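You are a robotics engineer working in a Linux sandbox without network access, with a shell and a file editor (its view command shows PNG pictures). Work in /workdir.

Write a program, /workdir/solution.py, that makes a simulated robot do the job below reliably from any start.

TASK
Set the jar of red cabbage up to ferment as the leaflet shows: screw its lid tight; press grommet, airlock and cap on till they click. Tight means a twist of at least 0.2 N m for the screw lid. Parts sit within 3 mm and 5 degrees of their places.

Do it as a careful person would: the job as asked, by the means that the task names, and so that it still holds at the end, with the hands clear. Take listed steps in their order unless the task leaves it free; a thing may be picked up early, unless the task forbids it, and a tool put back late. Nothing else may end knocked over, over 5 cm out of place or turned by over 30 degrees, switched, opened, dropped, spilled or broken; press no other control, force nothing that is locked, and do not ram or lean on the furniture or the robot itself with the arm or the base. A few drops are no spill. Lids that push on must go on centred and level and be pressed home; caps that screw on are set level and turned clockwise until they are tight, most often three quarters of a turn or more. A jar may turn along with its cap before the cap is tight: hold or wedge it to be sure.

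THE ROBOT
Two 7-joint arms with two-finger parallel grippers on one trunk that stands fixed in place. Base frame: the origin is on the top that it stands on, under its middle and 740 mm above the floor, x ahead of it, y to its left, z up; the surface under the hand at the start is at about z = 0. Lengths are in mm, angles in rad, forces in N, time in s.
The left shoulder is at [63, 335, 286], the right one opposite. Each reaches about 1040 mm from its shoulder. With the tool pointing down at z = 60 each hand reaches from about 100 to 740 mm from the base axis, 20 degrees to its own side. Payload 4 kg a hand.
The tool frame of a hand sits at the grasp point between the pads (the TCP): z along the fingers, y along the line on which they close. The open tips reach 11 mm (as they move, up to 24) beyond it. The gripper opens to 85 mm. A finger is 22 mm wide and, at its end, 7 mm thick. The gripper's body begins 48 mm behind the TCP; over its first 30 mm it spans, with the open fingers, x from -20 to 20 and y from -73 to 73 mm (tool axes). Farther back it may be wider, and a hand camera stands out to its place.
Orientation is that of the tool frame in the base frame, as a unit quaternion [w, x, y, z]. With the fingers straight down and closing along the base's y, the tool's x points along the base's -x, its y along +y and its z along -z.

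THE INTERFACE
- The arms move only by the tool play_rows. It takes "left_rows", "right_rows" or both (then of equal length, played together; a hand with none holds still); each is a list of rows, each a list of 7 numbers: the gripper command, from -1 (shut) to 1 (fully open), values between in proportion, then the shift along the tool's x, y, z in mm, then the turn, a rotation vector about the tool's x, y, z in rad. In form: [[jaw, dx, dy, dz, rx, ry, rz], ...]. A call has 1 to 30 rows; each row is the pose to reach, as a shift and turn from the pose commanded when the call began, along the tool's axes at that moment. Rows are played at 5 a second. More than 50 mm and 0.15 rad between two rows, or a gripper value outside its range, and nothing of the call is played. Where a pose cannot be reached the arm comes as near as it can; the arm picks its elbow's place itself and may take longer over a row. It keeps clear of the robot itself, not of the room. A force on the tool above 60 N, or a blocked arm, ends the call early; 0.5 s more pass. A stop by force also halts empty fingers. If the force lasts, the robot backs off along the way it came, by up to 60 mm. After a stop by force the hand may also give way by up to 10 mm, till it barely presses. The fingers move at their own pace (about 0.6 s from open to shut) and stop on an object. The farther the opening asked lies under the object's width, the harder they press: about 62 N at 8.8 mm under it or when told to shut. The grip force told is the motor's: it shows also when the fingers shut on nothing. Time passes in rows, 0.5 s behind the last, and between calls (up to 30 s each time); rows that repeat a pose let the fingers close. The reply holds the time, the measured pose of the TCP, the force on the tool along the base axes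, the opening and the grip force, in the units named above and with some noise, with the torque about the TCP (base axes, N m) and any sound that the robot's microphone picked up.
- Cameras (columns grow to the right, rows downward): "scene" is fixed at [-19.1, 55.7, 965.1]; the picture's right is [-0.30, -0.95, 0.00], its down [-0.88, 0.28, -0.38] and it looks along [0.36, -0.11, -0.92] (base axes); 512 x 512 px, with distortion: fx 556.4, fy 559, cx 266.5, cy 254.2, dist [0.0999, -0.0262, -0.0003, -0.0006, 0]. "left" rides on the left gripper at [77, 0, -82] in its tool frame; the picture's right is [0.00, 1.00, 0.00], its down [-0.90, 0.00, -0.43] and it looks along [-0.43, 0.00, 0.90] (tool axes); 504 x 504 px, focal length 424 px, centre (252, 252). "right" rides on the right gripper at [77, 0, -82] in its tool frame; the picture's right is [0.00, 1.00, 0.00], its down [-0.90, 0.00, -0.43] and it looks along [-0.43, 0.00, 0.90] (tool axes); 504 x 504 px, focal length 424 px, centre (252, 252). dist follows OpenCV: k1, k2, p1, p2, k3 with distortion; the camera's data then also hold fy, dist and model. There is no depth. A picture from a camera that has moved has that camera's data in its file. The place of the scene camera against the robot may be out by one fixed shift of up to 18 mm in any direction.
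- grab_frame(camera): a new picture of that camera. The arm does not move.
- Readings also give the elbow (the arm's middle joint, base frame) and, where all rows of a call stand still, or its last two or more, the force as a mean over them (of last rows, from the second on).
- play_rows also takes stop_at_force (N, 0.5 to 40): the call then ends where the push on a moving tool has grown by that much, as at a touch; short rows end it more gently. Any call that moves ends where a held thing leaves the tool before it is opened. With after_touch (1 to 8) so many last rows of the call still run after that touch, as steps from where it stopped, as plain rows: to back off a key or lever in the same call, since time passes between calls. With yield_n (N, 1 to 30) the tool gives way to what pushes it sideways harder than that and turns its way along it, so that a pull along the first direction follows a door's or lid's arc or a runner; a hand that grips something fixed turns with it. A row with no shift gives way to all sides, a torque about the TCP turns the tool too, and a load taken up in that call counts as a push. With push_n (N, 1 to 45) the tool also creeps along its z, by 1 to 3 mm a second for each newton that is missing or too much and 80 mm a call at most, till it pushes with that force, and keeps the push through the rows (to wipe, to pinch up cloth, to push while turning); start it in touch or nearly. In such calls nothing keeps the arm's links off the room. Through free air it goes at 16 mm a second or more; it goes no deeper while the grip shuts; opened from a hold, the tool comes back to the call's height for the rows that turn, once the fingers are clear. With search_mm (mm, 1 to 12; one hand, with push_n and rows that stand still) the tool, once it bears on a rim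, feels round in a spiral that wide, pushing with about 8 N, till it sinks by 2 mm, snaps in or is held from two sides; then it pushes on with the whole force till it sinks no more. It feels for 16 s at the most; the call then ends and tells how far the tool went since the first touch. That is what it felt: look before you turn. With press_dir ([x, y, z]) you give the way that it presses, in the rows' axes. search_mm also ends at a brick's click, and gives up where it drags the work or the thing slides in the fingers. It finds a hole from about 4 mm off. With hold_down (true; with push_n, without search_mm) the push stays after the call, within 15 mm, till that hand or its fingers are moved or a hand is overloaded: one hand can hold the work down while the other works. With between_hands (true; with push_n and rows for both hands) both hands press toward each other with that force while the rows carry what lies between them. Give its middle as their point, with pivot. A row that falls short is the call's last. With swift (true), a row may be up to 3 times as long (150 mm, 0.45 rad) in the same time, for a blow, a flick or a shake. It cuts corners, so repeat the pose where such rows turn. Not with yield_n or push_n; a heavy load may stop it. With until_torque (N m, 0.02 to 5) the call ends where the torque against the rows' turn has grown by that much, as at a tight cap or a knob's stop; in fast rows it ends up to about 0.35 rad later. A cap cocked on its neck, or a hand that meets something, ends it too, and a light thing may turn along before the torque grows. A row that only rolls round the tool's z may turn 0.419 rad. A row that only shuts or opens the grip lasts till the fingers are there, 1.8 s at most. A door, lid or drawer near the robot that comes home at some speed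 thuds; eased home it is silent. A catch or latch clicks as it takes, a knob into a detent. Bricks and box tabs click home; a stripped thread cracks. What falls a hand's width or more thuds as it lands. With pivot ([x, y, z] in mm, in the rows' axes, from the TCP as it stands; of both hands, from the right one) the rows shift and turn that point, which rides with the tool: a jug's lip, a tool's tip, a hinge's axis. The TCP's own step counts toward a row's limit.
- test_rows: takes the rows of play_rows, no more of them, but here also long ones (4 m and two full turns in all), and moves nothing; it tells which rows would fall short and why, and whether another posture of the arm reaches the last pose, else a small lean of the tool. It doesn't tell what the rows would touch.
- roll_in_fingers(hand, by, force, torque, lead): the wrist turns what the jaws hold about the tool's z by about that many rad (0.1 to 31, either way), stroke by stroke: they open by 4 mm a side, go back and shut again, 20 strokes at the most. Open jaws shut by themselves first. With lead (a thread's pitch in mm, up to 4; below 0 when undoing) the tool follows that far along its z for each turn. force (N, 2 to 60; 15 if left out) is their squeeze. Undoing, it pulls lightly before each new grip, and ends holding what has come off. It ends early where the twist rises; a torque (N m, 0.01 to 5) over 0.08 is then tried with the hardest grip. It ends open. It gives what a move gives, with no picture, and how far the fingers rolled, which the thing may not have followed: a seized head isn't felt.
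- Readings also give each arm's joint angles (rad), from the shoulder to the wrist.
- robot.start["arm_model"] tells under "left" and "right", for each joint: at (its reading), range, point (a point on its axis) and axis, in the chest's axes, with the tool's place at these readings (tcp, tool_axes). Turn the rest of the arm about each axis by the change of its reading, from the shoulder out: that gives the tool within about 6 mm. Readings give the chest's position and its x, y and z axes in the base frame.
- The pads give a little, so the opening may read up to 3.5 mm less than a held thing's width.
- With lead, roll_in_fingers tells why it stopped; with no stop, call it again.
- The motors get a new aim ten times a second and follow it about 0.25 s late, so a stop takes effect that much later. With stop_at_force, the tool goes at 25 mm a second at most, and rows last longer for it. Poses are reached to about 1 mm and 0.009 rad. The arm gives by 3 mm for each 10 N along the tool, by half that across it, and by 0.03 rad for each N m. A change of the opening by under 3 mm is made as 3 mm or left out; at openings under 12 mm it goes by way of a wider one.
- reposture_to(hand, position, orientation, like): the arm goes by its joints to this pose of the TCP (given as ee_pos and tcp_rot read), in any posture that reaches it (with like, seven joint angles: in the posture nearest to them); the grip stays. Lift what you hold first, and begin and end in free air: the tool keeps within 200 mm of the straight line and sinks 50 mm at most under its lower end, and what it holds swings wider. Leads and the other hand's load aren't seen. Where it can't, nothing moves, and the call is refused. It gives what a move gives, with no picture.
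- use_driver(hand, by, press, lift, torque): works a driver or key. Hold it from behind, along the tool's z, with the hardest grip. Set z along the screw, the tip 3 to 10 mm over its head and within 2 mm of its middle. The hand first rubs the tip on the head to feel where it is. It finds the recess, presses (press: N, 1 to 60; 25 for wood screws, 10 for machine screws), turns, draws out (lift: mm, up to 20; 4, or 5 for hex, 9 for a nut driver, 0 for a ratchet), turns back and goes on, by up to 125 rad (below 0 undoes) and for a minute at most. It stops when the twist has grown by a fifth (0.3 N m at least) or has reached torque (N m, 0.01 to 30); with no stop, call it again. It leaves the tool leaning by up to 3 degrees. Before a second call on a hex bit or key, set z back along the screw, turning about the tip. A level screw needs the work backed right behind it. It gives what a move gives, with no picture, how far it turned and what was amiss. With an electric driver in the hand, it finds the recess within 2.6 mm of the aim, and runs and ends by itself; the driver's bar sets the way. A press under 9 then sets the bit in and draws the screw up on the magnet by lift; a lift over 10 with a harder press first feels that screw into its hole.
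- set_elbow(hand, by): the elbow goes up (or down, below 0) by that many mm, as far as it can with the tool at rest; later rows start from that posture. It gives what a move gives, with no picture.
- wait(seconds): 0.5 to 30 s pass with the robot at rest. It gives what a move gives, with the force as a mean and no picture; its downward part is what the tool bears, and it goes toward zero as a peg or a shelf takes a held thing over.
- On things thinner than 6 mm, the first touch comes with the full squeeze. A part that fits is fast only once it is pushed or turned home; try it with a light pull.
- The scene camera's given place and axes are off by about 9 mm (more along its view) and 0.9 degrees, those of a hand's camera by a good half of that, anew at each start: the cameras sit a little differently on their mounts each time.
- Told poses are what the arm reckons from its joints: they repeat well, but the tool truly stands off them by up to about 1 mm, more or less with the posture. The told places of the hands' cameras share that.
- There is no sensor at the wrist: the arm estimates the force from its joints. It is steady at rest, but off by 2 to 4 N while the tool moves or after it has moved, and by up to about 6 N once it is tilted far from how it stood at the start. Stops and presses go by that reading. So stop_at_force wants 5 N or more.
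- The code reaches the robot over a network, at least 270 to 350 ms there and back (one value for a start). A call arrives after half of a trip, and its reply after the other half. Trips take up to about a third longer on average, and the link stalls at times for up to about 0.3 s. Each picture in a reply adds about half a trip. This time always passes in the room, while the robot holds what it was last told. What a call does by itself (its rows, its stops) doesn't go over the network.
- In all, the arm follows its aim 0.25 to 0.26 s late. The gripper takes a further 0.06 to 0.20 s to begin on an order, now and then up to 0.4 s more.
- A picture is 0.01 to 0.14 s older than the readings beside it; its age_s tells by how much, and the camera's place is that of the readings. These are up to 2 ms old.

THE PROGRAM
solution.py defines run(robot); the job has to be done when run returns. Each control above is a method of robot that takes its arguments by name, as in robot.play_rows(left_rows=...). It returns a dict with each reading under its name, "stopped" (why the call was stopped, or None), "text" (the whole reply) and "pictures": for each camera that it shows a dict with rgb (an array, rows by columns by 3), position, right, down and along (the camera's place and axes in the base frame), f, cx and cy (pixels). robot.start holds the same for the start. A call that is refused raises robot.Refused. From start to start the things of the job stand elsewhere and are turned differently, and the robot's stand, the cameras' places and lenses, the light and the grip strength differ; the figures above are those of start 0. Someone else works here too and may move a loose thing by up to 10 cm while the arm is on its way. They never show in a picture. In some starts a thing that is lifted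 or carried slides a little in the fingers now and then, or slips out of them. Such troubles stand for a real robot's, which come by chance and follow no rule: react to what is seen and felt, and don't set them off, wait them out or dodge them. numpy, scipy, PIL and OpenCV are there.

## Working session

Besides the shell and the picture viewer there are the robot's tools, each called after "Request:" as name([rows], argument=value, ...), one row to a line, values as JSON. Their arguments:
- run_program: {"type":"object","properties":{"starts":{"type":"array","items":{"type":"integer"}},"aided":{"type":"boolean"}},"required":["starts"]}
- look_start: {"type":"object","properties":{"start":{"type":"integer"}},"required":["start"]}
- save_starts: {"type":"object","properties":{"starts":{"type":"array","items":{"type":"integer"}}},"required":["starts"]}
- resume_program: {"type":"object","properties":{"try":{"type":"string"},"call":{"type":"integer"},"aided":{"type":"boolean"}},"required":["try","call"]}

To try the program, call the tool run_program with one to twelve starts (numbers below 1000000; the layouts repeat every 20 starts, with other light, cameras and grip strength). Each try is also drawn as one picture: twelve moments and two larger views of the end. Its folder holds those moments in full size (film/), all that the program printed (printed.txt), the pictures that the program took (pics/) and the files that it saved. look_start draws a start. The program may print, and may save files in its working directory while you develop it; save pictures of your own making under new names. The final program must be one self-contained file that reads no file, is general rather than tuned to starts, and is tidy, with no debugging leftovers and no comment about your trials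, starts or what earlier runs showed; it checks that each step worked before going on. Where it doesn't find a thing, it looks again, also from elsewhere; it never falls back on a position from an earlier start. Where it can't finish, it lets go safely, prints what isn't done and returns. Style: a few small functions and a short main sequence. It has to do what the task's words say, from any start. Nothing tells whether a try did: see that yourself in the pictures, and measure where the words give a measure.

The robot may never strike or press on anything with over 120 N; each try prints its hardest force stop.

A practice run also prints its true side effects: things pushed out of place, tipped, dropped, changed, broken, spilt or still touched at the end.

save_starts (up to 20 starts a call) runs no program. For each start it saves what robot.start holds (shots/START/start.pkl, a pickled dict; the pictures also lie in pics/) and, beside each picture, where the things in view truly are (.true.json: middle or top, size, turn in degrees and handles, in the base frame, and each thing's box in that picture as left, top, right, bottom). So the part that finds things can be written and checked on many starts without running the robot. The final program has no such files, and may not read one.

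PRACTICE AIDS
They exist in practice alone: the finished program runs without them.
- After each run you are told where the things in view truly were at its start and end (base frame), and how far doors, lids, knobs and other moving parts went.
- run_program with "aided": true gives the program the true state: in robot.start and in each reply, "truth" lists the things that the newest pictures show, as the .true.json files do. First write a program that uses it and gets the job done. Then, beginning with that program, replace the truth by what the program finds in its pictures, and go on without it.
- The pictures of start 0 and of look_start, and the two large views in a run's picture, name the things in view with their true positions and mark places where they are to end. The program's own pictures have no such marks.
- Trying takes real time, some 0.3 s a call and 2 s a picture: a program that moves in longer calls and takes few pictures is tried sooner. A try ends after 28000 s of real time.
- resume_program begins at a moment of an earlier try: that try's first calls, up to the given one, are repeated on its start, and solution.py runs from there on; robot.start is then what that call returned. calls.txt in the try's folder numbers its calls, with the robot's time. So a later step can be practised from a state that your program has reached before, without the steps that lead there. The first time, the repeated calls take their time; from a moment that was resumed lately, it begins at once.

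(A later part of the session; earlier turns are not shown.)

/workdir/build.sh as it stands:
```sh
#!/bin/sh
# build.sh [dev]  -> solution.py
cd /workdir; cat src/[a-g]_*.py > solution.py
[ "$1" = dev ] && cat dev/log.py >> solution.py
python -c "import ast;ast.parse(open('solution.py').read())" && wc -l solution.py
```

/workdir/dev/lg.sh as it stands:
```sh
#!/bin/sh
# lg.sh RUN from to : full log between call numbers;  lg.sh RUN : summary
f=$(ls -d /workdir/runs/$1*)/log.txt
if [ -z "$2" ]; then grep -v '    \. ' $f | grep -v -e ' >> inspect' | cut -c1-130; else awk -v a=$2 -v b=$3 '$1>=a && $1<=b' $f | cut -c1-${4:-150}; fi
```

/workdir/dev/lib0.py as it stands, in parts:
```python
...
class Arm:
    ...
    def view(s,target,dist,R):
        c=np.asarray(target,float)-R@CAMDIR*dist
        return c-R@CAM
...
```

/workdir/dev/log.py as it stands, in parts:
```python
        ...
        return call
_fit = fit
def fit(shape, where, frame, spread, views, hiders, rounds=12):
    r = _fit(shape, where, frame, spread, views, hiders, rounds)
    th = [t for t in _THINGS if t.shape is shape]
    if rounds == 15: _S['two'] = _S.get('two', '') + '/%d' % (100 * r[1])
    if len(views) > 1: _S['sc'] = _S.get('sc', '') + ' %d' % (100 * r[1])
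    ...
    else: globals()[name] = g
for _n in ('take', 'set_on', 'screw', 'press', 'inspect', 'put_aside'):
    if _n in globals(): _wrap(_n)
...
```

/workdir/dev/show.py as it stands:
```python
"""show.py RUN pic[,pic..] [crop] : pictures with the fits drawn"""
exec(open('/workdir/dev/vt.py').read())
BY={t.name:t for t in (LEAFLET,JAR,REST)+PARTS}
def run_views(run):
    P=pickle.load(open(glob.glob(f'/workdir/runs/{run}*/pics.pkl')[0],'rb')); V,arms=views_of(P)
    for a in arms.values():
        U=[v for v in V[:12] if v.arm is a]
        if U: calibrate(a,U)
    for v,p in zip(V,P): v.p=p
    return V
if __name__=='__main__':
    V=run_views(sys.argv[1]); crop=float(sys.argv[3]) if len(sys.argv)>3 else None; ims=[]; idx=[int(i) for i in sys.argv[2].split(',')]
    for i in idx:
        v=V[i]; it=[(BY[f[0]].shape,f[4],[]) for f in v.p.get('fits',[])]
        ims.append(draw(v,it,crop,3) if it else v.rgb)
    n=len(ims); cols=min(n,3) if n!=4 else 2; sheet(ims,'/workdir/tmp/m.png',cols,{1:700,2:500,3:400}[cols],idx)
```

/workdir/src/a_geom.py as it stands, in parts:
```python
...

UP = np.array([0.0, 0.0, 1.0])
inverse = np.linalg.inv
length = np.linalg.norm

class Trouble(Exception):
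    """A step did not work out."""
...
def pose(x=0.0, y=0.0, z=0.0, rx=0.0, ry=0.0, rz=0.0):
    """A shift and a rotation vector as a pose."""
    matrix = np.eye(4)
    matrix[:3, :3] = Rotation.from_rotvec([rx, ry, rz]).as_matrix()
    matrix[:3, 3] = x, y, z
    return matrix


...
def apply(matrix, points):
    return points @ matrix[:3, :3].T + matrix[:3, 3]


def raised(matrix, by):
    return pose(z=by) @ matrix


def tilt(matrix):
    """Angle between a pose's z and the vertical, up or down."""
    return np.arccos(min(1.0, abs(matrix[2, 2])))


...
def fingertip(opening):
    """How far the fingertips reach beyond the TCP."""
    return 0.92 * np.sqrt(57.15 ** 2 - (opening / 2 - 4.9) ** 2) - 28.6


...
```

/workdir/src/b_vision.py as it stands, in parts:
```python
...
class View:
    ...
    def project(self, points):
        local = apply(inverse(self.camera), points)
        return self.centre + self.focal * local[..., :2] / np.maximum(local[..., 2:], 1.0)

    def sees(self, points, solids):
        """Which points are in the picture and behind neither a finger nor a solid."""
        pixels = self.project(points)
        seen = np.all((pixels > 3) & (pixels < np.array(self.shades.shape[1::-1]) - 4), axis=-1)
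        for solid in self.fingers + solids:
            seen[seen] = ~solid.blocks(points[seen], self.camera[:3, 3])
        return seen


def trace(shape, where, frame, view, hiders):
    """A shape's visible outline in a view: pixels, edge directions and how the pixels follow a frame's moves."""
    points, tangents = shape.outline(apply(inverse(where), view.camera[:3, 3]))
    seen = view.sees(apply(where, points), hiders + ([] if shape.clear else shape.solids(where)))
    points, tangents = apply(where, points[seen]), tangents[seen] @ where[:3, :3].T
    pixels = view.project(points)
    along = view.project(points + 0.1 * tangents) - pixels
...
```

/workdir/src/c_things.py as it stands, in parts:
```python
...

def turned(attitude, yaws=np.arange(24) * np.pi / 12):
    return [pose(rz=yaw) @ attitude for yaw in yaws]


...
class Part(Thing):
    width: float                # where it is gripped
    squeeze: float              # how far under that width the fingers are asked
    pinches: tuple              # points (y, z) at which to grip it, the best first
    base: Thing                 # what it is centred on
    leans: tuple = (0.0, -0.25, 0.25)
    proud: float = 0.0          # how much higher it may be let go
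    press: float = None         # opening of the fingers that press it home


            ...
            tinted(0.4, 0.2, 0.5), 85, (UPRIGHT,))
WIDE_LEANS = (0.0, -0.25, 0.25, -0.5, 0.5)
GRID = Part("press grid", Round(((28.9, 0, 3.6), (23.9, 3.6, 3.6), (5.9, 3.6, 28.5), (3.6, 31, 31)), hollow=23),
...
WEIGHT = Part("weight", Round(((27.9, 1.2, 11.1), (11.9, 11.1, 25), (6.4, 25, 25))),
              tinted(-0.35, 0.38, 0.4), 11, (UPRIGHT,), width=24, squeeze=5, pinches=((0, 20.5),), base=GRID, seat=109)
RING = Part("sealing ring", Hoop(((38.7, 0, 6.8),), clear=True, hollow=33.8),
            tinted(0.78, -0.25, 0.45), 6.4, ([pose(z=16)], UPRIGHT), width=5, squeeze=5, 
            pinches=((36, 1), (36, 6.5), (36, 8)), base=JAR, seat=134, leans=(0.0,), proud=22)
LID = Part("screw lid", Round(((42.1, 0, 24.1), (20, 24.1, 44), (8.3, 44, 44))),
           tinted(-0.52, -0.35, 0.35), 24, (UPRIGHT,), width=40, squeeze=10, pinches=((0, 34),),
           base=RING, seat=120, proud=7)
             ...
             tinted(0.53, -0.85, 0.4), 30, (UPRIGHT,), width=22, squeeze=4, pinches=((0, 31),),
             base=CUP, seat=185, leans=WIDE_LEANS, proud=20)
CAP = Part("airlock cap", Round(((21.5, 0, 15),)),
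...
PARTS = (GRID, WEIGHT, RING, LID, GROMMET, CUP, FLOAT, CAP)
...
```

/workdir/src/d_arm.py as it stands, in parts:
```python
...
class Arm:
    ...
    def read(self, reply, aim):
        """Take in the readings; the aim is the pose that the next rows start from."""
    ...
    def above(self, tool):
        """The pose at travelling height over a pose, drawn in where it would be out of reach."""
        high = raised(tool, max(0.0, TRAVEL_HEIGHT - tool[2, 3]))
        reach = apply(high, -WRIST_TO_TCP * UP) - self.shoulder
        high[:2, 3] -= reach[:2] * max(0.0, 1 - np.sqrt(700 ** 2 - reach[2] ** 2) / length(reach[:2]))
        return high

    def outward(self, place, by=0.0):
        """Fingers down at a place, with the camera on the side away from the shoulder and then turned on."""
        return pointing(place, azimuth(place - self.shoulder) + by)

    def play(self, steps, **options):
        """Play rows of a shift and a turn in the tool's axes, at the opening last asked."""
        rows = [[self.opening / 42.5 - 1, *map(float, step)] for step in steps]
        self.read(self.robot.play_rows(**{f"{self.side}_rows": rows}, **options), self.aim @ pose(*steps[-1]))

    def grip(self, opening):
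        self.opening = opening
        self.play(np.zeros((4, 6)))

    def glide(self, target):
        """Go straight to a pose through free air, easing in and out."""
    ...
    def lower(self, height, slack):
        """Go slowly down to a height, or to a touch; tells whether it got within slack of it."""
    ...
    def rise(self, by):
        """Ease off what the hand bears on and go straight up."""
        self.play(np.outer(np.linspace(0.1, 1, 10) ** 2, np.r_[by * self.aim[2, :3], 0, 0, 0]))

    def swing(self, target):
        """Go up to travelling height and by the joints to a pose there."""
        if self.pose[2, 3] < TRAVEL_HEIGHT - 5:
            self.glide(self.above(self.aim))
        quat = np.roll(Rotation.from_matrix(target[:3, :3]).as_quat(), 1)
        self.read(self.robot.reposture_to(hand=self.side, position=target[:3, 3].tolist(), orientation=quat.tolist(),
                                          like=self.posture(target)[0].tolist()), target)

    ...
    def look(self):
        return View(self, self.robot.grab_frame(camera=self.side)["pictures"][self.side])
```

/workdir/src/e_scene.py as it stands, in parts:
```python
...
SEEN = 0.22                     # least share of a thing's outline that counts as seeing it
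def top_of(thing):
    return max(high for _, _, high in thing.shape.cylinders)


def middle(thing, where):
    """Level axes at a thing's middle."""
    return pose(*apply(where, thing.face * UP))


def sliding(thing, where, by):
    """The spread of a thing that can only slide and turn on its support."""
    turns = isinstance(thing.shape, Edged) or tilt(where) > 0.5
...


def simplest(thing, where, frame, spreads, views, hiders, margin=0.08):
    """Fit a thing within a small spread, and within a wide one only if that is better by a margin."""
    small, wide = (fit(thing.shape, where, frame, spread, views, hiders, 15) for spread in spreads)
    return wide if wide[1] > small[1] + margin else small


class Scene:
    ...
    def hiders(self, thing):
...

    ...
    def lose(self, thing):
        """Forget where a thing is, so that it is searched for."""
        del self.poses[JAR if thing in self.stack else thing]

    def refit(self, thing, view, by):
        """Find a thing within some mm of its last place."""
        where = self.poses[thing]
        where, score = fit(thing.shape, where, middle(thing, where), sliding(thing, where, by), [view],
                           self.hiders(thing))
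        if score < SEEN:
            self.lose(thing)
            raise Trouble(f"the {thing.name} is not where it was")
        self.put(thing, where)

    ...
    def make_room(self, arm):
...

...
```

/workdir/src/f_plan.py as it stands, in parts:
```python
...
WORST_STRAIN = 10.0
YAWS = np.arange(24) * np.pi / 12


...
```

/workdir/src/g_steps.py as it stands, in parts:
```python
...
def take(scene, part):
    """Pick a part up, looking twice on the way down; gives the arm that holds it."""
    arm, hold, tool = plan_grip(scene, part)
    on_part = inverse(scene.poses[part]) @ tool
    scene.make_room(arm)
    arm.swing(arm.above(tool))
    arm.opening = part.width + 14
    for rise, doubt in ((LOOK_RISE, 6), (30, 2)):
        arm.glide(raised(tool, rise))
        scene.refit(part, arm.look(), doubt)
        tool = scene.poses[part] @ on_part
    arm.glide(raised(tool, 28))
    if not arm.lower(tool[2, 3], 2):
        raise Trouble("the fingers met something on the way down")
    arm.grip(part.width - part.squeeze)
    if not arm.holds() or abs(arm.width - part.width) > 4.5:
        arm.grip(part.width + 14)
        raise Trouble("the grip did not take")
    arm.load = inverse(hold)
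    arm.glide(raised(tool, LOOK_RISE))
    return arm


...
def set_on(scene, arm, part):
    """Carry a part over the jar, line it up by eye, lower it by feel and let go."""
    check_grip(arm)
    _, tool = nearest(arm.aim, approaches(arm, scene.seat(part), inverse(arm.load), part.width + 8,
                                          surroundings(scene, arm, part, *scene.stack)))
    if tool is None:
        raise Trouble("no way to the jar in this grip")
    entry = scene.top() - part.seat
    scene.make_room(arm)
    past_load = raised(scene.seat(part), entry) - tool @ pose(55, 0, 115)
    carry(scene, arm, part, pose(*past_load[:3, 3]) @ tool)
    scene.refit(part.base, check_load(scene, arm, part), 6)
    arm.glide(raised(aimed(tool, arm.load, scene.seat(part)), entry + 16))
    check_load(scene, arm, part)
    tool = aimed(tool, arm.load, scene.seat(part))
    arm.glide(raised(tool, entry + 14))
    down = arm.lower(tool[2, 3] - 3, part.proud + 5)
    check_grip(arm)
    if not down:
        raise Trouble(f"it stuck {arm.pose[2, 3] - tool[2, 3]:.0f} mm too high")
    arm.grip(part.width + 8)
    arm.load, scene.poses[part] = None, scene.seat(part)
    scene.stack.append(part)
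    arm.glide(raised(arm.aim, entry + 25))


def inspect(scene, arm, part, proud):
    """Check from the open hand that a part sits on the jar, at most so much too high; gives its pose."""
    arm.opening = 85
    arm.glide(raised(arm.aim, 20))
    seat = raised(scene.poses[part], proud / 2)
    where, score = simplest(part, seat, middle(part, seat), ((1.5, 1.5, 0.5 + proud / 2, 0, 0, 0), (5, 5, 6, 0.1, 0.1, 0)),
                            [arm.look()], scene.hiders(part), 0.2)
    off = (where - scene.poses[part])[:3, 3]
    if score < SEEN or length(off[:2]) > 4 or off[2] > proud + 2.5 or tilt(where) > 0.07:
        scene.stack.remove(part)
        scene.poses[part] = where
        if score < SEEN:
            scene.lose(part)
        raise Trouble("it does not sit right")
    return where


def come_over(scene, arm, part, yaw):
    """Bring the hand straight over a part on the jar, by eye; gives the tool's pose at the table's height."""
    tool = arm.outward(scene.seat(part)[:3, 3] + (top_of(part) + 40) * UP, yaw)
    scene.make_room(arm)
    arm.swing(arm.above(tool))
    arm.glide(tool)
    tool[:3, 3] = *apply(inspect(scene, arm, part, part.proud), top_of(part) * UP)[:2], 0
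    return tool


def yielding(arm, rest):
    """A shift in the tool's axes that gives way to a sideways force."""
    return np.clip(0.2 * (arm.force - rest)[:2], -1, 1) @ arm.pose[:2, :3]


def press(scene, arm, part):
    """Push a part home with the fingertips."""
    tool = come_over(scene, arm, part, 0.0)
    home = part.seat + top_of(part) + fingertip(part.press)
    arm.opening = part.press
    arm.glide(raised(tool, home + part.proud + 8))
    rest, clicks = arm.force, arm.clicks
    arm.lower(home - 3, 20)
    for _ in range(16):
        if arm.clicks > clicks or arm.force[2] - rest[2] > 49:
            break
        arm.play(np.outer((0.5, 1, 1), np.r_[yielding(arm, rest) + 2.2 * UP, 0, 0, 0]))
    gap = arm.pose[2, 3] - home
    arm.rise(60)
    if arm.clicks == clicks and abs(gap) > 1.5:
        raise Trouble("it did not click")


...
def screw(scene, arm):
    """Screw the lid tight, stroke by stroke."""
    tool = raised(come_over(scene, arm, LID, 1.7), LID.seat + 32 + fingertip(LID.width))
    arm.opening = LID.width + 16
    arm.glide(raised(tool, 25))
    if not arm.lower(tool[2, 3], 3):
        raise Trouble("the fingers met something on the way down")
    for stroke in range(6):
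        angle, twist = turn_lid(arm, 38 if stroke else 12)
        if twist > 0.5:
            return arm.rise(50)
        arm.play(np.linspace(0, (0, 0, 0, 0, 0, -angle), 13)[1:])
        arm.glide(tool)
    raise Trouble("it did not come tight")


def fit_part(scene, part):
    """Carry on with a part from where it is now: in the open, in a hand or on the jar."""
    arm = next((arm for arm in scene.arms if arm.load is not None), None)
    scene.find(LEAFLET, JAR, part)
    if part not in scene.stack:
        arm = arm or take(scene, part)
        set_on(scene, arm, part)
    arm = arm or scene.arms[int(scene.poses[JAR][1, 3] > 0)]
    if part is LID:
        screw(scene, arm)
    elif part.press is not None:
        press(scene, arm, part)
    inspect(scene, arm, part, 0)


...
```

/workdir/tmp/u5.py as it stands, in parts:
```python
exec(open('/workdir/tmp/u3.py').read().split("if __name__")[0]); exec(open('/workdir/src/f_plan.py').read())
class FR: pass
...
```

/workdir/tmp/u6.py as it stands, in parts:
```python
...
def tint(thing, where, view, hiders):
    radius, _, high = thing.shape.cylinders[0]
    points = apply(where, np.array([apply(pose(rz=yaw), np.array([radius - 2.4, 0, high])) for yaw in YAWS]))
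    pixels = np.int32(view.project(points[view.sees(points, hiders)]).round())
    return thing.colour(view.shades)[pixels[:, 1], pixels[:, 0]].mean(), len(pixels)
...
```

```bash
cd /workdir && sed -i "s/for yaw in YAWS/for yaw in np.arange(24)*np.pi\/12/" tmp/u6.py && python tmp/u6.py 2>&1 | cut -c1-3000
```

```text
019 12 press  0.63 1.00 24 | 019 13 press  0.60 0.95 21 | 019 14 press  0.61 0.88 16 | 019 15 press  0.62 0.88 17 | 019 16 press  0.75 1.00 24 | 019 17 weight 0.74 0.62 24 | 019 18 weight 0.63 0.70 24 | 019 19 weight 0.63 0.71 18 | 019 19 press  0.65 0.45 24 | 019 20 weight 0.62 0.75 18 | 019 21 weight 0.70 0.62 24 | 019 22 sealin 0.73 0.84 24 | 019 23 sealin 0.71 0.83 21 | 019 24 sealin 0.09 0.00 17 | 
020 12 press  0.48 1.00 24 | 020 13 press  0.04 0.03 21 | 020 26 press  0.65 0.99 24 | 020 27 press  0.59 1.00 23 | 020 28 press  0.63 0.83 18 | 020 29 press  0.62 0.86 17 | 020 30 press  0.72 0.95 24 | 020 31 weight 0.72 0.63 24 | 020 32 weight 0.58 0.68 24 | 020 33 weight 0.67 0.48 17 | 020 33 press  0.82 1.00 24 | 020 34 weight 0.60 0.52 17 | 020 35 weight 0.65 0.40 24 | 020 36 sealin 0.73 0.81 24 | 020 37 sealin 0.69 0.84 21 | 020 50 sealin 0.75 0.87 24 | 020 51 sealin 0.74 0.88 21 | 020 64 sealin 0.74 0.86 24 | 020 65 sealin 0.72 0.86 21 | 020 66 sealin 0.50 0.67 18 | 020 67 sealin 0.50 0.62 18 | 020 68 sealin 0.49 0.76 24 | 020 69 screw  0.74 0.53 24 | 020 70 screw  0.62 0.52 24 | 020 71 screw  0.69 0.58 18 | 020 71 sealin 0.64 0.77 24 | 020 72 screw  0.68 0.63 18 | 020 73 screw  0.50 0.74 24 | 
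023 12 press  0.64 1.00 24 | 023 13 press  0.63 1.00 21 | 023 14 press  0.54 0.91 17 | 023 15 press  0.55 0.88 17 | 023 16 press  0.62 0.90 24 | 023 17 weight 0.68 0.79 24 | 023 18 weight 0.62 0.74 24 | 023 19 weight 0.55 0.68 18 | 023 19 press  0.57 1.00 24 | 023 20 weight 0.49 0.67 18 | 023 21 weight 0.62 0.51 24 | 
024 12 press  0.64 1.00 24 | 024 13 press  0.63 1.00 21 | 024 14 press  0.54 0.94 17 | 024 15 press  0.55 0.94 17 | 024 16 press  0.62 1.00 24 | 024 17 weight 0.70 0.80 24 | 024 18 weight 0.62 0.74 24 | 024 19 weight 0.51 0.76 18 | 024 19 press  0.58 1.00 24 | 024 20 weight 0.56 0.72 18 | 024 21 weight 0.57 0.49 24 | 024 22 sealin 0.64 0.77 23 | 024 23 sealin 0.67 0.78 20 | 024 24 sealin 0.74 0.57 14 | 024 25 sealin 0.68 0.59 14 | 024 26 sealin 0.34 0.00 24 | 024 27 screw  0.74 0.82 24 | 024 28 screw  0.69 0.79 24 | 024 29 screw  0.61 0.71 18 | 024 29 sealin 0.32 0.00 24 | 024 30 screw  0.59 0.70 18 | 024 31 screw  0.61 0.72 18 | 024 31 sealin 0.27 0.00 21 | 024 32 screw  0.59 0.69 18 | 024 33 screw  0.57 0.68 18 | 024 33 sealin 0.26 0.00 24 | 024 34 screw  0.52 0.69 18 | 024 35 screw  0.57 0.68 18 | 024 35 sealin 0.25 0.00 24 | 024 36 screw  0.52 0.70 18 | 
```

```bash
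cd /workdir && python - <<'E'
import re
def sub(f,a,b,n=1):
    s=open(f).read(); assert a in s,(f,a); open(f,'w').write(s.replace(a,b,n))
sub('src/a_geom.py','UP = np.array([0.0, 0.0, 1.0])\n','UP = np.array([0.0, 0.0, 1.0])\nYAWS = np.arange(24) * np.pi / 12\n')
sub('src/f_plan.py','YAWS = np.arange(24) * np.pi / 12\n','')
sub('src/c_things.py','yaws=np.arange(24) * np.pi / 12','yaws=YAWS')
sub('src/c_things.py','squeeze=5, \n','squeeze=5,\n')
sub('src/e_scene.py','''def simplest(thing''','''def match(thing, where, frame, spread, views, hiders, rounds=12):
    """Fit a thing's outline; for a round thing that counts only if its colour shows inside the rim."""
    where, score = fit(thing.shape, where, frame, spread, views, hiders, rounds)
    if isinstance(thing.shape, Edged):
        return where, score
    radius, _, high = thing.shape.cylinders[0]
    points = apply(where, (radius - 2.4) * np.column_stack([np.cos(YAWS), np.sin(YAWS), 0 * YAWS]) + high * UP)
    tints = [thing.colour(view.shades)[row, column] for view in views
             for column, row in np.int32(view.project(points[view.sees(points, hiders)]) + 0.5)]
    return where, score * (sum(tints) > 0.15 * len(tints))


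def simplest(thing''')
s=open('src/e_scene.py').read()
s=s.replace('small, wide = (fit(thing.shape,','small, wide = (match(thing,').replace('''where, score = fit(thing.shape, where, middle(thing, where), sliding(thing, where, by), [view],
                           self.hiders(thing))''','''where, score = match(thing, where, middle(thing, where), sliding(thing, where, by), [view], self.hiders(thing))''')
s=s.replace('''    tints = [thing.colour(view.shades)[row, column] for view in views
             for column, row in np.int32(view.project(points[view.sees(points, hiders)]) + 0.5)]
''','''    tints = np.hstack([view.tints(thing.colour, points, hiders) for view in views])
''').replace('sum(tints) > 0.15','tints.sum() > 0.15')
open('src/e_scene.py','w').write(s)
sub('src/b_vision.py','''        return seen


def trace''','''        return seen

    def tints(self, colour, points, solids):
        """A measure of colour at those of the points that are seen."""
        columns, rows = np.int32(self.project(points[self.sees(points, solids)]) + 0.5).T
        return colour(self.shades)[rows, columns]


def trace''')
s=open('src/g_steps.py').read()
a=s.index('    arm.grip(part.width + 8)\n    arm.load, scene'); b=s.index('def yielding')
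s=s[:a]+'''    arm.grip(part.width + 8)
    if part is RING:
        shed_ring(arm)
    arm.load, scene.poses[part] = None, scene.seat(part)
    scene.stack.append(part)
    arm.glide(raised(arm.aim, entry + 25))


def shed_ring(arm):
    """The ring may cling to the inner finger: dip that into the neck and twist it free."""
    arm.lower(JAR_RIM - 6 + fingertip(arm.width), np.inf)
    arm.play(np.outer((1, 1, 0, -1, -1, 0, 0), (0, 0, 0, 0, 0, 0.12)))


def inspect(scene, arm, part, loose, yaw=0.0):
    """Check from above, and if need be from another side, that a part sits on the jar, loosely or home.

    Gives the pose of the tool over it, at the table's height.
    """
    proud = part.proud * loose
    seat = raised(scene.seat(part), proud / 2)
    scene.make_room(arm)
    for turn in (yaw, -1.0):
        tool = arm.outward(apply(seat, (top_of(part) + 55) * UP), turn)
        arm.swing(arm.above(tool))
        arm.opening = 85
        arm.glide(tool)
        where, score = simplest(part, seat, middle(part, seat),
                                ((1.5, 1.5, 0.5 + proud / 2, 0, 0, 0), (5, 5, 6, 0.1, 0.1, 0)),
                                [arm.look()], scene.hiders(part), 0.2 - 0.1 * loose)
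        off = (where - scene.seat(part))[:3, 3]
        if score > SEEN and length(off[:2]) < 3 + 3 * loose and off[2] < proud + 2.5 and tilt(where) < 0.07 + 0.1 * loose:
            tool[:3, 3] = *apply(where, top_of(part) * UP)[:2], 0
            return tool
    scene.stack.remove(part)
    scene.poses[part] = where
    if score < SEEN:
        scene.lose(part)
    raise Trouble("it does not sit right")


def come_down(arm, tool, opening):
    """Bring the fingers, at an opening, down round something."""
    arm.opening = opening
    arm.glide(raised(tool, 28))
    if not arm.lower(tool[2, 3], 2.5):
        raise Trouble("the fingers met something on the way down")


def settle_ring(scene, arm):
    """Centre the ring by closing the fingers round it and its ledge, one way and then across."""
    tool = inspect(scene, arm, RING, True, 0.8)
    tool[:3, 3] = *(tool + scene.seat(RING))[:2, 3] / 2, RING.seat - 3 + fingertip(77)
    for turn in (0.0, np.pi / 2):
        come_down(arm, tool @ pose(rz=turn), 85)
        arm.grip(76.5)
        arm.grip(85)
        arm.rise(28)


'''+s[b:]
s=s.replace('''    arm.glide(raised(tool, 28))
    if not arm.lower(tool[2, 3], 2):
        raise Trouble("the fingers met something on the way down")
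    arm.grip(part.width - part''','''    come_down(arm, tool, part.width + 14)
    arm.grip(part.width - part''')
s=s.replace('come_over(scene, arm, part, 0.0)','inspect(scene, arm, part, True)').replace('come_over(scene, arm, LID, 1.7)','inspect(scene, arm, LID, True, 1.7)')
s=s.replace('''    arm.opening = LID.width + 16
    arm.glide(raised(tool, 25))
    if not arm.lower(tool[2, 3], 3):
        raise Trouble("the fingers met something on the way down")
''','''    come_down(arm, tool, LID.width + 16)
''')
s=s.replace('''    if part is LID:
        screw''','''    if part is RING:
        settle_ring(scene, arm)
    elif part is LID:
        screw''').replace('inspect(scene, arm, part, 0)','inspect(scene, arm, part, False)')
open('src/g_steps.py','w').write(s)
sub('src/c_things.py','WIDE_LEANS =','JAR_RIM = 140.0\nWIDE_LEANS =')
sub('src/c_things.py','leans=(0.0,), proud=22)','leans=(0.0,), proud=10)')
s=open('dev/log.py').read()
s=s.replace("""_fit = fit
def fit(shape, where, frame, spread, views, hiders, rounds=12):
    r = _fit(shape, where, frame, spread, views, hiders, rounds)
    th = [t for t in _THINGS if t.shape is shape]
""","""_fit = match
def match(thing, where, frame, spread, views, hiders, rounds=12):
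    r = _fit(thing, where, frame, spread, views, hiders, rounds)
    th = [thing]
""").replace("'inspect', 'put_aside'","'inspect', 'put_back', 'settle_ring'")
open('dev/log.py','w').write(s)
E
grep -n "fit(" src/e_scene.py; ./build.sh dev; python -c "import solution"
```

```text
24:    where, score = fit(thing.shape, where, frame, spread, views, hiders, rounds)
70:    def refit(self, thing, view, by):
84:                where, score = fit(thing.shape, where, middle(thing, where), sliding(thing, where, 5), views, hiders, 9)
1041 solution.py
```

```bash
cd /workdir && python - <<'E'
def sub(f,a,b,n=1):
    s=open(f).read(); assert a in s,(f,a); open(f,'w').write(s.replace(a,b,n))
sub('src/e_scene.py','where, score = fit(thing.shape, where, middle(thing, where), sliding(thing, where, 5)','where, score = match(thing, where, middle(thing, where), sliding(thing, where, 5)')
sub('src/c_things.py','''    proud: float = 0.0          # how much higher it may be let go
''','''    proud: float = 0.0          # how much higher it may rest before it is brought home
    drop: float = 0.0           # how far it may fall when let go
''')
sub('src/c_things.py','leans=(0.0,), proud=10)','leans=(0.0,), proud=8, drop=14)')
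sub('src/c_things.py','leans=WIDE_LEANS, proud=20)','leans=WIDE_LEANS, drop=20)')
sub('src/g_steps.py','part.proud + 5)','part.proud + part.drop + 5)')
E
./build.sh dev; python -c "import solution"
```

```text
1042 solution.py
```

Request:
run_program(starts=[2], aided=true)

```text
start 2: the program ran to its end; ended at 443 s after 118 calls; force stops 0; side effects: pickle press is still touched; picture: runs/027_start2/film.png
truly, at the start (base frame, mm): jar of red cabbage middle [325.0, 14.0, 70.0], turned -111.0 degrees; press grid middle [445.0, -201.0, 16.0], turned 171.0 degrees; stoneware weight middle [285.0, -226.0, 13.0], turned 79.0 degrees; sealing ring middle [260.0, 150.0, 19.0], turned -90.0 degrees; float middle [166.0, 223.0, 17.0], turned -128.0 degrees; screw lid middle [104.0, -133.0, 22.0], turned -109.0 degrees; grommet middle [370.0, 123.0, 36.0], turned -90.0 degrees; airlock cup middle [249.0, 238.0, 18.0], turned -10.0 degrees; airlock cap middle [200.0, -19.0, 8.0], turned -127.0 degrees; leaflet middle [521.0, 122.0, 133.0], turned -92.0 degrees; drying rest middle [305.0, 150.0, 17.0], turned -90.0 degrees; leaflet middle [721.0, 180.0, 133.0], turned 90.0 degrees; new burr middle [220.0, -360.0, 41.0], turned -90.0 degrees
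truly, at the end (base frame, mm): jar of red cabbage middle [325.0, 14.0, 70.0], turned -111.0 degrees; press grid middle [287.0, -23.0, 292.0], turned -31.0 degrees; stoneware weight middle [285.0, -226.0, 13.0], turned 79.0 degrees; sealing ring middle [260.0, 150.0, 19.0], turned -90.0 degrees; float middle [166.0, 223.0, 17.0], turned -128.0 degrees; screw lid middle [104.0, -133.0, 22.0], turned -109.0 degrees; grommet middle [370.0, 123.0, 36.0], turned -90.0 degrees; airlock cup middle [249.0, 238.0, 18.0], turned -10.0 degrees; airlock cap middle [200.0, -19.0, 8.0], turned -127.0 degrees; knurled nut middle [255.0, -490.0, 205.0], turned -90.0 degrees; copper hopper middle [255.0, -490.0, 144.0], turned -90.0 degrees; coffee mill middle [255.0, -490.0, 103.0], turned -90.0 degrees; drying rest middle [305.0, 150.0, 17.0], turned -90.0 degrees; leaflet middle [521.0, 122.0, 133.0], turned -92.0 degrees; scrap tray middle [240.0, -655.0, 14.0], turned -90.0 degrees; leaflet middle [529.0, -640.0, 133.0], turned -90.0 degrees
press grid: the press grid is not where it was
press grid: the jar is not where it was
press grid: the jar is not where it was
press grid: the jar is not where it was
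Not done from this on: press grid
```

```bash
cd /workdir; dev/lg.sh 027 | grep -v search | head -40; dev/lg.sh 027 | grep search | head -12
```

```text
  0     0 >> survey  
 29    79 >> take  press grid
 33   126 fit pic12 press grid 0.64 moved [-0.8 -0.1  0. ] tilt 0.0 err [ 1.1 -0.1 -0.5] true [445.0, -201.0, 16.0] tilt 0
 35   129 fit pic13 press grid 0.00 moved [-0.1 -1.1  0. ] tilt 0.0 err [ 86.  -48.1  -0.5] true [360.0, -154.0, 16.0] tilt 0
 35   129 !! take the press grid is not where it was
 36   132 >> survey  
 64   206 >> take  press grid
 68   253 fit pic26 press grid 0.64 moved [-0.4  0.3  0. ] tilt 0.0 err [ 1.6  0.1 -0.5] true [360.0, -154.0, 16.0] tilt 0
 70   255 fit pic27 press grid 0.59 moved [-0.1  0.1  0. ] tilt 0.0 err [ 1.5  0.2 -0.5] true [360.0, -154.0, 16.0] tilt 0
 74   264 >> set_on  left press grid
 77   269 fit pic28 press grid 0.56/55/57 moved [-0.4 -0.8  0.2] tilt 0.6 err [1.4 0.1 0.3] true [352.0, 62.0, 233.0] tilt 0
 77   269 fit pic28 jar 0.00 moved [ 0.4 -0.6  0. ] tilt 0.0 err [0.7 0.7 0. ] true [325.0, 14.0, 70.0] tilt 0
 77   269 !! set_on the jar is not where it was
 78   273 >> survey  
 93   312 >> set_on  left press grid
 97   358 fit pic35 press grid 0.54/53/56 moved [ 0.2 -0.1 -1.1] tilt 0.8 err [ 1.2 -0.4 -0.4] true [287.0, -22.0, 232.0] tilt 0
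 97   358 fit pic35 jar 0.00 moved [ 0.1 -1.4  0. ] tilt 0.0 err [0.5 0.2 0. ] true [325.0, 14.0, 70.0] tilt 0
 97   358 !! set_on the jar is not where it was
 98   361 >> survey  
113   401 >> set_on  left press grid
117   439 fit pic42 press grid 0.55/54/57 moved [-0.  -0.1 -0.3] tilt 0.0 err [ 0.5 -0.3 -0.2] true [287.0, -23.0, 231.0] tilt 0
117   439 fit pic42 jar 0.00 moved [ 0.2 -1.2  0. ] tilt 0.0 err [0.4 0.2 0. ] true [325.0, 14.0, 70.0] tilt 0
117   439 !! set_on the jar is not where it was
 29    79 search leaflet (array([523.2, 122.9, 133. ]), 0)  44 31 29 30 28 26 44 44
 29    79 search jar (array([325.4,  15.4,  70. ]), 0)  26 8 18 9 9 8 26 26
 29    79 search drying rest (array([306. , 150.3,  17. ]), 0)  53 27 6 5 17 10 53 53
 29    79 search press grid (array([ 446.9, -201. ,   15.5]), 0)  46 8 7 3 5 4 46 47
 29    79 search weight (array([ 286.5, -225.9,   12.5]), 0)  55 15 5 8 55 0 55 60
 29    79 search sealing ring (array([260.6, 150.2,  19.2]), 0)  48 0 0 0 0 0 0 0 0 0 0 0 48 49
 29    79 search screw lid (array([ 105.4, -133.1,   22. ]), 0)  63 16 19 13 6 15 63 67
 29    79 search grommet (array([370.7, 123.3,  36. ]), 0)  59 7 2 3 3 5 59 60
 29    79 search airlock cup (array([249.5, 237.8,  18. ]), 90)  34 48 19 3 24 7 48 48
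 29    79 search float (array([167. , 222.3,  17. ]), 0)  46 0 3 0 0 0 46 48
 29    79 search airlock cap (array([200.8, -19.9,   7.5]), 0)  54 0 0 0 0 0 54 56
 64   206 search leaflet (array([523.5, 122.8, 133. ]), 0)  43 29 28 30 26 25 43 43
```

```bash
cd /workdir && python - <<'E'
def sub(f,a,b,n=1):
    s=open(f).read(); assert a in s,(f,a); open(f,'w').write(s.replace(a,b,n))
sub('src/e_scene.py','''for a round thing that counts only''','''for a part that counts only''')
sub('src/e_scene.py','''    if isinstance(thing.shape, Edged):
        return where, score''','''    if thing not in PARTS:
        return where, score''')
E
./build.sh dev; python -c "import solution"; cat runs/027_start2/calls.txt | head -3; ls runs/027_start2
```

```text
1042 solution.py
1 8.0 s reposture_to
2 9.6 s play_rows
3 11.2 s play_rows
calls.txt
film
film.png
log.txt
pics
pics.pkl
printed.txt
solution.py
```

Request:
run_program(starts=[2,3], aided=true)

```text
start 2: the program ran to its end; ended at 790 s after 312 calls; force stops 0; side effects: pickle lid is still touched; picture: runs/028_start2/film.png
truly, at the start (base frame, mm): jar of red cabbage middle [325.0, 14.0, 70.0], turned -111.0 degrees; press grid middle [445.0, -201.0, 16.0], turned 171.0 degrees; stoneware weight middle [285.0, -226.0, 13.0], turned 79.0 degrees; sealing ring middle [260.0, 150.0, 19.0], turned -90.0 degrees; float middle [166.0, 223.0, 17.0], turned -128.0 degrees; screw lid middle [104.0, -133.0, 22.0], turned -109.0 degrees; grommet middle [370.0, 123.0, 36.0], turned -90.0 degrees; airlock cup middle [249.0, 238.0, 18.0], turned -10.0 degrees; airlock cap middle [200.0, -19.0, 8.0], turned -127.0 degrees; leaflet middle [521.0, 122.0, 133.0], turned -92.0 degrees; drying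 rest middle [305.0, 150.0, 17.0], turned -90.0 degrees; leaflet middle [721.0, 180.0, 133.0], turned 90.0 degrees; new burr middle [220.0, -360.0, 41.0], turned -90.0 degrees
truly, at the end (base frame, mm): jar of red cabbage middle [271.0, 29.0, 214.0], turned -101.0 degrees; stoneware weight middle [271.0, 31.0, 266.0], turned 88.0 degrees; float middle [166.0, 223.0, 17.0], turned -128.0 degrees; screw lid middle [271.0, 29.0, 286.0], turned 71.0 degrees; grommet middle [370.0, 123.0, 36.0], turned -90.0 degrees; airlock cup middle [249.0, 238.0, 18.0], turned -10.0 degrees; airlock cap middle [200.0, -19.0, 8.0], turned -127.0 degrees; knurled nut middle [255.0, -490.0, 205.0], turned -90.0 degrees; copper hopper middle [255.0, -490.0, 144.0], turned -90.0 degrees; drying rest middle [305.0, 150.0, 17.0], turned -90.0 degrees; coffee mill middle [255.0, -490.0, 103.0], turned -90.0 degrees; leaflet middle [521.0, 122.0, 133.0], turned -92.0 degrees; scrap tray middle [240.0, -655.0, 14.0], turned -90.0 degrees; leaflet middle [529.0, -640.0, 133.0], turned -90.0 degrees; mill crank middle [345.0, -733.0, 19.0], turned -90.0 degrees; new burr middle [220.0, -360.0, 41.0], turned -90.0 degrees
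screw lid: it did not come tight
screw lid: it did not come tight
screw lid: it does not sit right
screw lid: the sealing ring is not where it was
Not done from this on: screw lid

start 3: the program ran to its end; ended at 760 s after 271 calls; force stops 0; side effects: pickle lid is still touched; picture: runs/028_start3/film.png
truly, at the start (base frame, mm): jar of red cabbage middle [301.0, 64.0, 70.0], turned -95.0 degrees; press grid middle [403.0, -177.0, 16.0], turned -14.0 degrees; stoneware weight middle [305.0, -236.0, 13.0], turned 117.0 degrees; sealing ring middle [256.0, 210.0, 19.0], turned -89.0 degrees; float middle [30.0, 125.0, 17.0], turned 179.0 degrees; screw lid middle [173.0, -60.0, 22.0], turned 178.0 degrees; grommet middle [367.0, 185.0, 36.0], turned -89.0 degrees; airlock cup middle [272.0, 357.0, 18.0], turned -53.0 degrees; airlock cap middle [192.0, 56.0, 8.0], turned 24.0 degrees; leaflet middle [518.0, 166.0, 133.0], turned -88.0 degrees; drying rest middle [301.0, 211.0, 17.0], turned -89.0 degrees; leaflet middle [721.0, 230.0, 133.0], turned 90.0 degrees; knurled nut middle [255.0, -440.0, 205.0], turned -90.0 degrees
truly, at the end (base frame, mm): jar of red cabbage middle [280.0, -600.0, 276.0], turned 148.0 degrees; float middle [30.0, 125.0, 17.0], turned 179.0 degrees; screw lid middle [280.0, -599.0, 348.0], turned -128.0 degrees; grommet middle [367.0, 185.0, 36.0], turned -89.0 degrees; airlock cup middle [272.0, 357.0, 18.0], turned -53.0 degrees; airlock cap middle [192.0, 56.0, 8.0], turned 24.0 degrees; knurled nut middle [255.0, -440.0, 205.0], turned -90.0 degrees; copper hopper middle [255.0, -440.0, 144.0], turned -90.0 degrees; leaflet middle [518.0, 166.0, 133.0], turned -88.0 degrees; drying rest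 middle [301.0, 211.0, 17.0], turned -89.0 degrees; coffee mill middle [255.0, -440.0, 103.0], turned -90.0 degrees; scrap tray middle [240.0, -605.0, 14.0], turned -90.0 degrees; grounds drawer middle [237.0, -440.0, 44.0], turned -90.0 degrees; leaflet middle [529.0, -590.0, 133.0], turned -90.0 degrees; mill crank middle [345.0, -683.0, 19.0], turned -90.0 degrees
screw lid: it did not come tight
screw lid: it does not sit right
screw lid: the sealing ring is not where it was
screw lid: not found: jar
Not done from this on: screw lid
```

```bash
cd /workdir; dev/lg.sh 028_start2 | grep -v search | sed -n '14,70p'
```

```text
 65   197 fit pic19 weight 0.54/54/57 moved [-0.4 -1.  -1. ] tilt 0.0 err [ 0.5  0.1 -0.8] true [298.0, -34.0, 228.0] tilt 0
 65   197 fit pic19 press grid 0.60 moved [0.3 0.2 0. ] tilt 0.0 err [ 1.  -0.3 -0.5] true [325.0, 15.0, 121.0] tilt 0
 67   199 fit pic20 weight 0.49/49/56 moved [0. 0. 0.] tilt 0.5 err [ 0.4 -0.3 -1. ] true [326.0, 15.0, 168.0] tilt 0
 75   220 fit pic21 weight 0.59/59/59 moved [ 0.7 -0.2 -0.8] tilt 0.0 err [ 0.7 -0.6 -1.3] true [326.0, 15.0, 122.0] tilt 0
 75   220 >> take  sealing ring
 80   238 fit pic22 sealing ring 0.65 moved [ 0.1 -0.4  0. ] tilt 0.0 err [ 0.7 -0.2  0.2] true [260.0, 150.0, 19.0] tilt 0
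 82   241 fit pic23 sealing ring 0.64 moved [-0.1 -0.1  0. ] tilt 0.0 err [ 0.6 -0.3  0.2] true [260.0, 150.0, 19.0] tilt 0
 86   249 >> set_on  right sealing ring
 89   254 fit pic24 sealing ring 0.76/75/79 moved [-0.2 -0.3  0.7] tilt 0.9 err [ 1.6 -0.2 -0. ] true [361.0, -41.0, 239.0] tilt 0
 89   254 fit pic24 jar 0.42 moved [-0.3 -0.5  0. ] tilt 0.0 err [0.7 0.2 0. ] true [325.0, 14.0, 70.0] tilt 0
 91   257 fit pic25 sealing ring 0.70/69/71 moved [ 0.1 -0.1 -0.1] tilt 0.6 err [ 1.2 -0.3  0.2] true [325.0, 14.0, 158.0] tilt 0
 97   268 >> settle_ring  right
101   274 fit pic26 sealing ring 0.85/54/84 moved [ 1.6 -1.6 -0. ] tilt 6.1 err [ 0.6 -0.6  0.2] true [327.0, 13.0, 141.0] tilt 6
115   308 fit pic27 sealing ring 0.79/79/80 moved [-0.4 -0.2 -0.2] tilt 0.0 err [ 0.2 -0.1 -0. ] true [325.0, 14.0, 137.0] tilt 0
115   308 >> take  screw lid
120   328 fit pic28 screw lid 0.75 moved [-0.1  0.4  0. ] tilt 0.0 err [1.3 0.5 0. ] true [104.0, -133.0, 22.0] tilt 0
122   331 fit pic29 screw lid 0.69 moved [-0.5 -0.5  0. ] tilt 0.0 err [0.8 0.  0. ] true [104.0, -133.0, 22.0] tilt 0
126   340 >> set_on  left screw lid
129   345 fit pic30 screw lid 0.57/56/60 moved [-0.   0.2  0.4] tilt 0.0 err [-0.1 -0.2  0.1] true [299.0, -33.0, 228.0] tilt 0
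129   345 fit pic30 sealing ring 0.65 moved [-0.2  0.1  0. ] tilt 0.0 err [0.5 0.3 0.2] true [325.0, 14.0, 137.0] tilt 0
131   347 fit pic31 screw lid 0.59/59/60 moved [ 0.1 -0.  -0.1] tilt 0.3 err [ 0.9 -0.3  0.6] true [325.0, 15.0, 178.0] tilt 0
135   356 >> screw  left
139   362 fit pic32 screw lid 0.70/69/72 moved [0.5 0.7 3.8] tilt 0.0 err [0.9 0.9 1.3] true [325.0, 14.0, 148.0] tilt 0
200   548 !! screw it did not come tight
201   550 >> screw  right
206   568 fit pic33 screw lid 0.74/73/76 moved [ 0.6 -0.7  1.2] tilt 0.0 err [ 0.  -0.4  0.7] true [326.0, 14.0, 146.0] tilt 0
287   729 !! screw it did not come tight
288   732 >> screw  right
292   739 fit pic34 screw lid 0.75/7/75 moved [-16.9   5.6  -2. ] tilt 0.6 err [-0.3 -0.3  1.5] true [309.0, 20.0, 142.0] tilt 0
296   753 fit pic35 screw lid 0.68/24/67 moved [-15.1   5.2  -2.4] tilt 0.5 err [ 1.2 -0.7  1.1] true [309.0, 20.0, 142.0] tilt 0
296   753 !! inspect it does not sit right
296   753 !! screw it does not sit right
297   756 >> take  screw lid
302   772 fit pic36 screw lid 0.73 moved [-0.1  0.1  0. ] tilt 0.5 err [ 1.1 -0.6  1.1] true [309.0, 20.0, 142.0] tilt 0
304   774 fit pic37 screw lid 0.61 moved [0.2 0.2 0. ] tilt 0.5 err [ 1.3 -0.4  1.1] true [309.0, 20.0, 142.0] tilt 0
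308   783 >> set_on  left screw lid
311   786 fit pic38 screw lid 0.60/59/64 moved [-1.6  0.4 -1.1] tilt 0.0 err [0.2 0.1 0.4] true [271.0, 29.0, 226.0] tilt 0
311   786 fit pic38 sealing ring 0.00 moved [ 2.5 15.7  0. ] tilt 0.0 err [ 57.    0.9 -83.8] true [271.0, 29.0, 221.0] tilt 0
311   786 !! set_on the sealing ring is not where it was
```

```bash
cd /workdir && dev/lg.sh 028_start2 139 200 150 | cut -c1-4,5-10,15-150 | sed 's/  */ /g'
```

```text
139 362 pic32 screw lid 0.70/69/72 moved [0.5 0.7 3.8] tilt 0.0 err [0.9 0.9 1.3] true [325.0, 14.0, 148.0] tilt 0
140 364 play l [326. 14.9 202.3] F [-0.2 0. -0.1] Tz -0.1 w 56.0 q [-0. -1.7] 
141 367 play l [326.1 14.8 174.4] F [ 0.7 0.4 -1.1] Tz -0.04 w 56.0 q [-0. -1.7] stop 
142 369 play l [325.4 15.3 174.6] F [-1.1 1.6 0.5] Tz -0.09 w 39.7 q [-0. -1.7] 
143 371 play l [325.4 15.3 174.6] F [-2. 3. 11.9] Tz -0.08 w 39.7 q [-0. -1.7] push 
144 376 play l [325.6 13.9 174. ] F [-2.2 2.8 11.6] Tz -0.11 w 39.7 q [-0.3 -0.8] push 
145 380 play l [324.9 13.4 173.3] F [-2.2 1.3 13.3] Tz 0.06 w 39.7 q [-0.5 0.2] push 
146 385 play l [324. 13.8 172.5] F [-4. 2.2 12.3] Tz -0.03 w 39.7 q [-0.8 1.1] push 
147 387 play l [324. 13.8 172.5] F [-2.6 -0.2 3.4] Tz -0.04 w 39.7 q [-0.8 1.1] 
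148 390 play l [323.9 13.8 172.4] F [-0.1 1.9 -1.1] Tz -0.06 w 56.3 q [-0.8 1.1] 
149 393 play l [324.1 16.6 170.5] F [ 0.3 0.9 -0.7] Tz -0.05 w 56.3 q [ 1.2 -1.1] 
150 394 play l [326.1 14.5 174.1] F [ 0.3 0.1 -1. ] Tz -0.06 w 56.3 q [ 1.1 -1.1] 
151 396 play l [325.5 14.8 174.4] F [-1.4 2. -0.3] Tz -0.07 w 39.2 q [ 1.1 -1.1] 
152 399 play l [325.5 15.1 170.9] F [-9.4 9.2 39.8] Tz -0.05 w 38.4 q [ 1.1 -1.1] push 
153 403 play l [325.9 14. 170. ] F [-7. 6.1 36.6] Tz -0.09 w 38.4 q [ 0.8 -0.2] push 
154 408 play l [325.4 13.3 169.2] F [-5.5 4.5 38.5] Tz -0.16 w 38.4 q [0.5 0.7] push 
155 414 play l [324.4 13.8 168.6] F [-5.6 2.6 38.2] Tz 0.02 w 38.4 q [0.1 1.6] push 
156 416 play l [324.3 13.8 168.6] F [-0.4 -3.9 9.1] Tz -0.04 w 38.4 q [0.1 1.6] 
157 419 play l [324.3 13.7 168.5] F [-0.1 -0.2 -1.4] Tz -0.06 w 56.0 q [0.1 1.6] 
158 422 play l [323.8 14.3 167.4] F [ 2.2 -2.6 8.5] Tz -0.26 w 56.8 q [ 1.2 -1. ] 
159 424 play l [324.6 18.7 168.2] F [ 1. 0.9 -0.9] Tz -0.2 w 56.0 q [ 1.2 -1. ] 
160 425 play l [326. 14.6 173.9] F [ 0.6 1.1 -1.8] Tz -0.22 w 56.0 q [ 1.2 -1. ] 
161 427 play l [325.6 14.8 174.1] F [-0.8 2.6 -1.1] Tz -0.21 w 39.7 q [ 1.2 -1. ] 
162 430 play l [325.7 14.7 170.7] F [-8.5 8.4 38.4] Tz -0.25 w 39.7 q [ 1.2 -1. ] push 
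163 436 play l [325.7 14. 169.9] F [-6. 4.7 37.8] Tz 0.01 w 39.7 q [ 0.8 -0.2] push 
164 441 play l [325.4 13.8 169.1] F [-7.3 5.5 39.3] Tz -0.06 w 39.7 q [0.5 0.7] push 
165 445 play l [325.1 13.6 168.3] F [-4.8 3.9 36.7] Tz 0.01 w 39.7 q [0.2 1.6] push 
166 448 play l [325.1 13.7 168.3] F [ 1.7 -2. 9.5] Tz -0.03 w 39.7 q [0.2 1.6] 
167 450 play l [325.1 13.6 168.3] F [-0.2 1.7 -0.7] Tz -0.03 w 56.3 q [0.2 1.6] 
168 454 play l [323.3 14.9 167.2] F [-1. -1.2 8.9] Tz -0.19 w 56.8 q [ 1.2 -1. ] 
169 455 play l [323.5 18.8 167.7] F [-0.5 0.3 -0.5] Tz -0.16 w 56.0 q [ 1.2 -1. ] 
170 456 play l [326. 14.2 174.7] F [ 0.5 0.5 -1.8] Tz -0.13 w 56.0 q [ 1.2 -1. ] 
171 458 play l [325.7 14.5 174.8] F [-0.7 1.4 -1.1] Tz -0.13 w 40.0 q [ 1.2 -1. ] 
172 461 play l [325.9 14.7 170.5] F [-9. 6.8 36.9] Tz -0.11 w 40.0 q [ 1.2 -1. ] push 
173 466 play l [326.2 14. 169.7] F [-7.5 3.3 36.7] Tz -0.15 w 40.0 q [ 0.9 -0.2] push 
174 471 play l [325.8 13.5 169. ] F [-5. 3.8 36.7] Tz 0.12 w 40.0 q [0.5 0.7] push 
175 476 play l [324.7 13.8 168.4] F [-5. 4. 37.] Tz 0.05 w 40.0 q [0.2 1.6] push 
176 478 play l [324.8 13.9 168.4] F [ 0.2 -1.6 10. ] Tz -0.03 w 40.0 q [0.2 1.6] 
177 481 play l [324.8 13.8 168.4] F [-0.5 0.6 -0.6] Tz -0.03 w 56.0 q [0.2 1.6] 
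178 484 play l [324.2 14.2 167.2] F [-1.2 0. 9.2] Tz -0.17 w 56.8 q [ 1.2 -1. ] 
179 486 play l [324. 17.5 167.6] F [-0.4 0.8 0. ] Tz -0.09 w 56.0 q [ 1.2 -1. ] 
180 487 play l [325.7 14.9 174.3] F [-1.2 1.5 -0.4] Tz -0.1 w 56.0 q [ 1.2 -1. ] 
181 489 play l [326.8 15.3 174.3] F [ 0.6 2.2 -0.3] Tz -0.09 w 39.2 q [ 1.2 -1. ] 
182 491 play l [326.7 15.1 170.5] F [-6.8 7.6 37.7] Tz -0.03 w 38.4 q [ 1.2 -1. ] push 
183 496 play l [327. 13.6 169.7] F [-5.1 2.1 37.5] Tz 0.03 w 38.4 q [ 0.9 -0.1] push 
184 501 play l [325.8 12.9 169.1] F [-3.5 3. 35.7] Tz 0.06 w 38.4 q [0.5 0.7] push 
185 506 play l [324.6 13. 168.1] F [-3. 2.6 36.9] Tz 0.09 w 38.4 q [0.2 1.7] push 
186 508 play l [324.6 12.9 168.1] F [ 1.7 -1.3 10.2] Tz 0.06 w 38.4 q [0.2 1.6] 
187 511 play l [324.6 12.9 168.1] F [ 1. 0.2 -1.1] Tz 0.08 w 56.0 q [0.2 1.6] 
188 514 play l [324.4 14. 167.1] F [-0.8 0. 6.3] Tz -0.16 w 56.8 q [ 1.2 -1. ] 
189 516 play l [324.9 18.3 168.5] F [-0.1 2.7 -1.3] Tz -0.16 w 56.0 q [ 1.2 -1. ] 
190 517 play l [326. 15.3 174.4] F [-0.1 2.3 -1.6] Tz -0.12 w 56.0 q [ 1.2 -1.1] 
191 519 play l [326.5 15. 174.5] F [ 1.7 0.1 -0.8] Tz -0.09 w 40.0 q [ 1.2 -1.1] 
192 522 play l [327. 14.9 170. ] F [-6.8 6.2 36.4] Tz -0.1 w 40.0 q [ 1.2 -1. ] push 
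193 526 play l [327. 13.5 169.5] F [-2.5 2.2 36. ] Tz -0.01 w 40.0 q [ 0.8 -0.2] push 
194 531 play l [325.7 12.7 168.7] F [-4.3 3.6 36.1] Tz -0.08 w 40.0 q [0.5 0.7] push 
195 536 play l [324.6 12.9 167.8] F [-4.2 4.2 37.8] Tz 0.03 w 40.0 q [0.2 1.6] push 
196 539 play l [324.6 12.9 167.8] F [ 0.6 -1.8 10.9] Tz 0.02 w 40.0 q [0.2 1.6] 
197 541 play l [324.6 12.9 167.7] F [-0.2 1.6 -0.5] Tz -0.02 w 56.0 q [0.2 1.6] 
198 545 play l [325.5 14. 166.9] F [-1. 0.2 9.2] Tz -0.08 w 56.8 q [ 1.2 -1. ] 
199 546 play l [324.5 17.8 168.1] F [-0.1 1.4 -0.6] Tz -0.15 w 56.0 q [ 1.2 -1. ] 
200 548 play l [326.2 15. 174.5] F [ 0.1 1.9 -0.3] Tz -0.13 w 56.0 q [ 1.2 -1. ] 
200 548 crew it did not come tight
```

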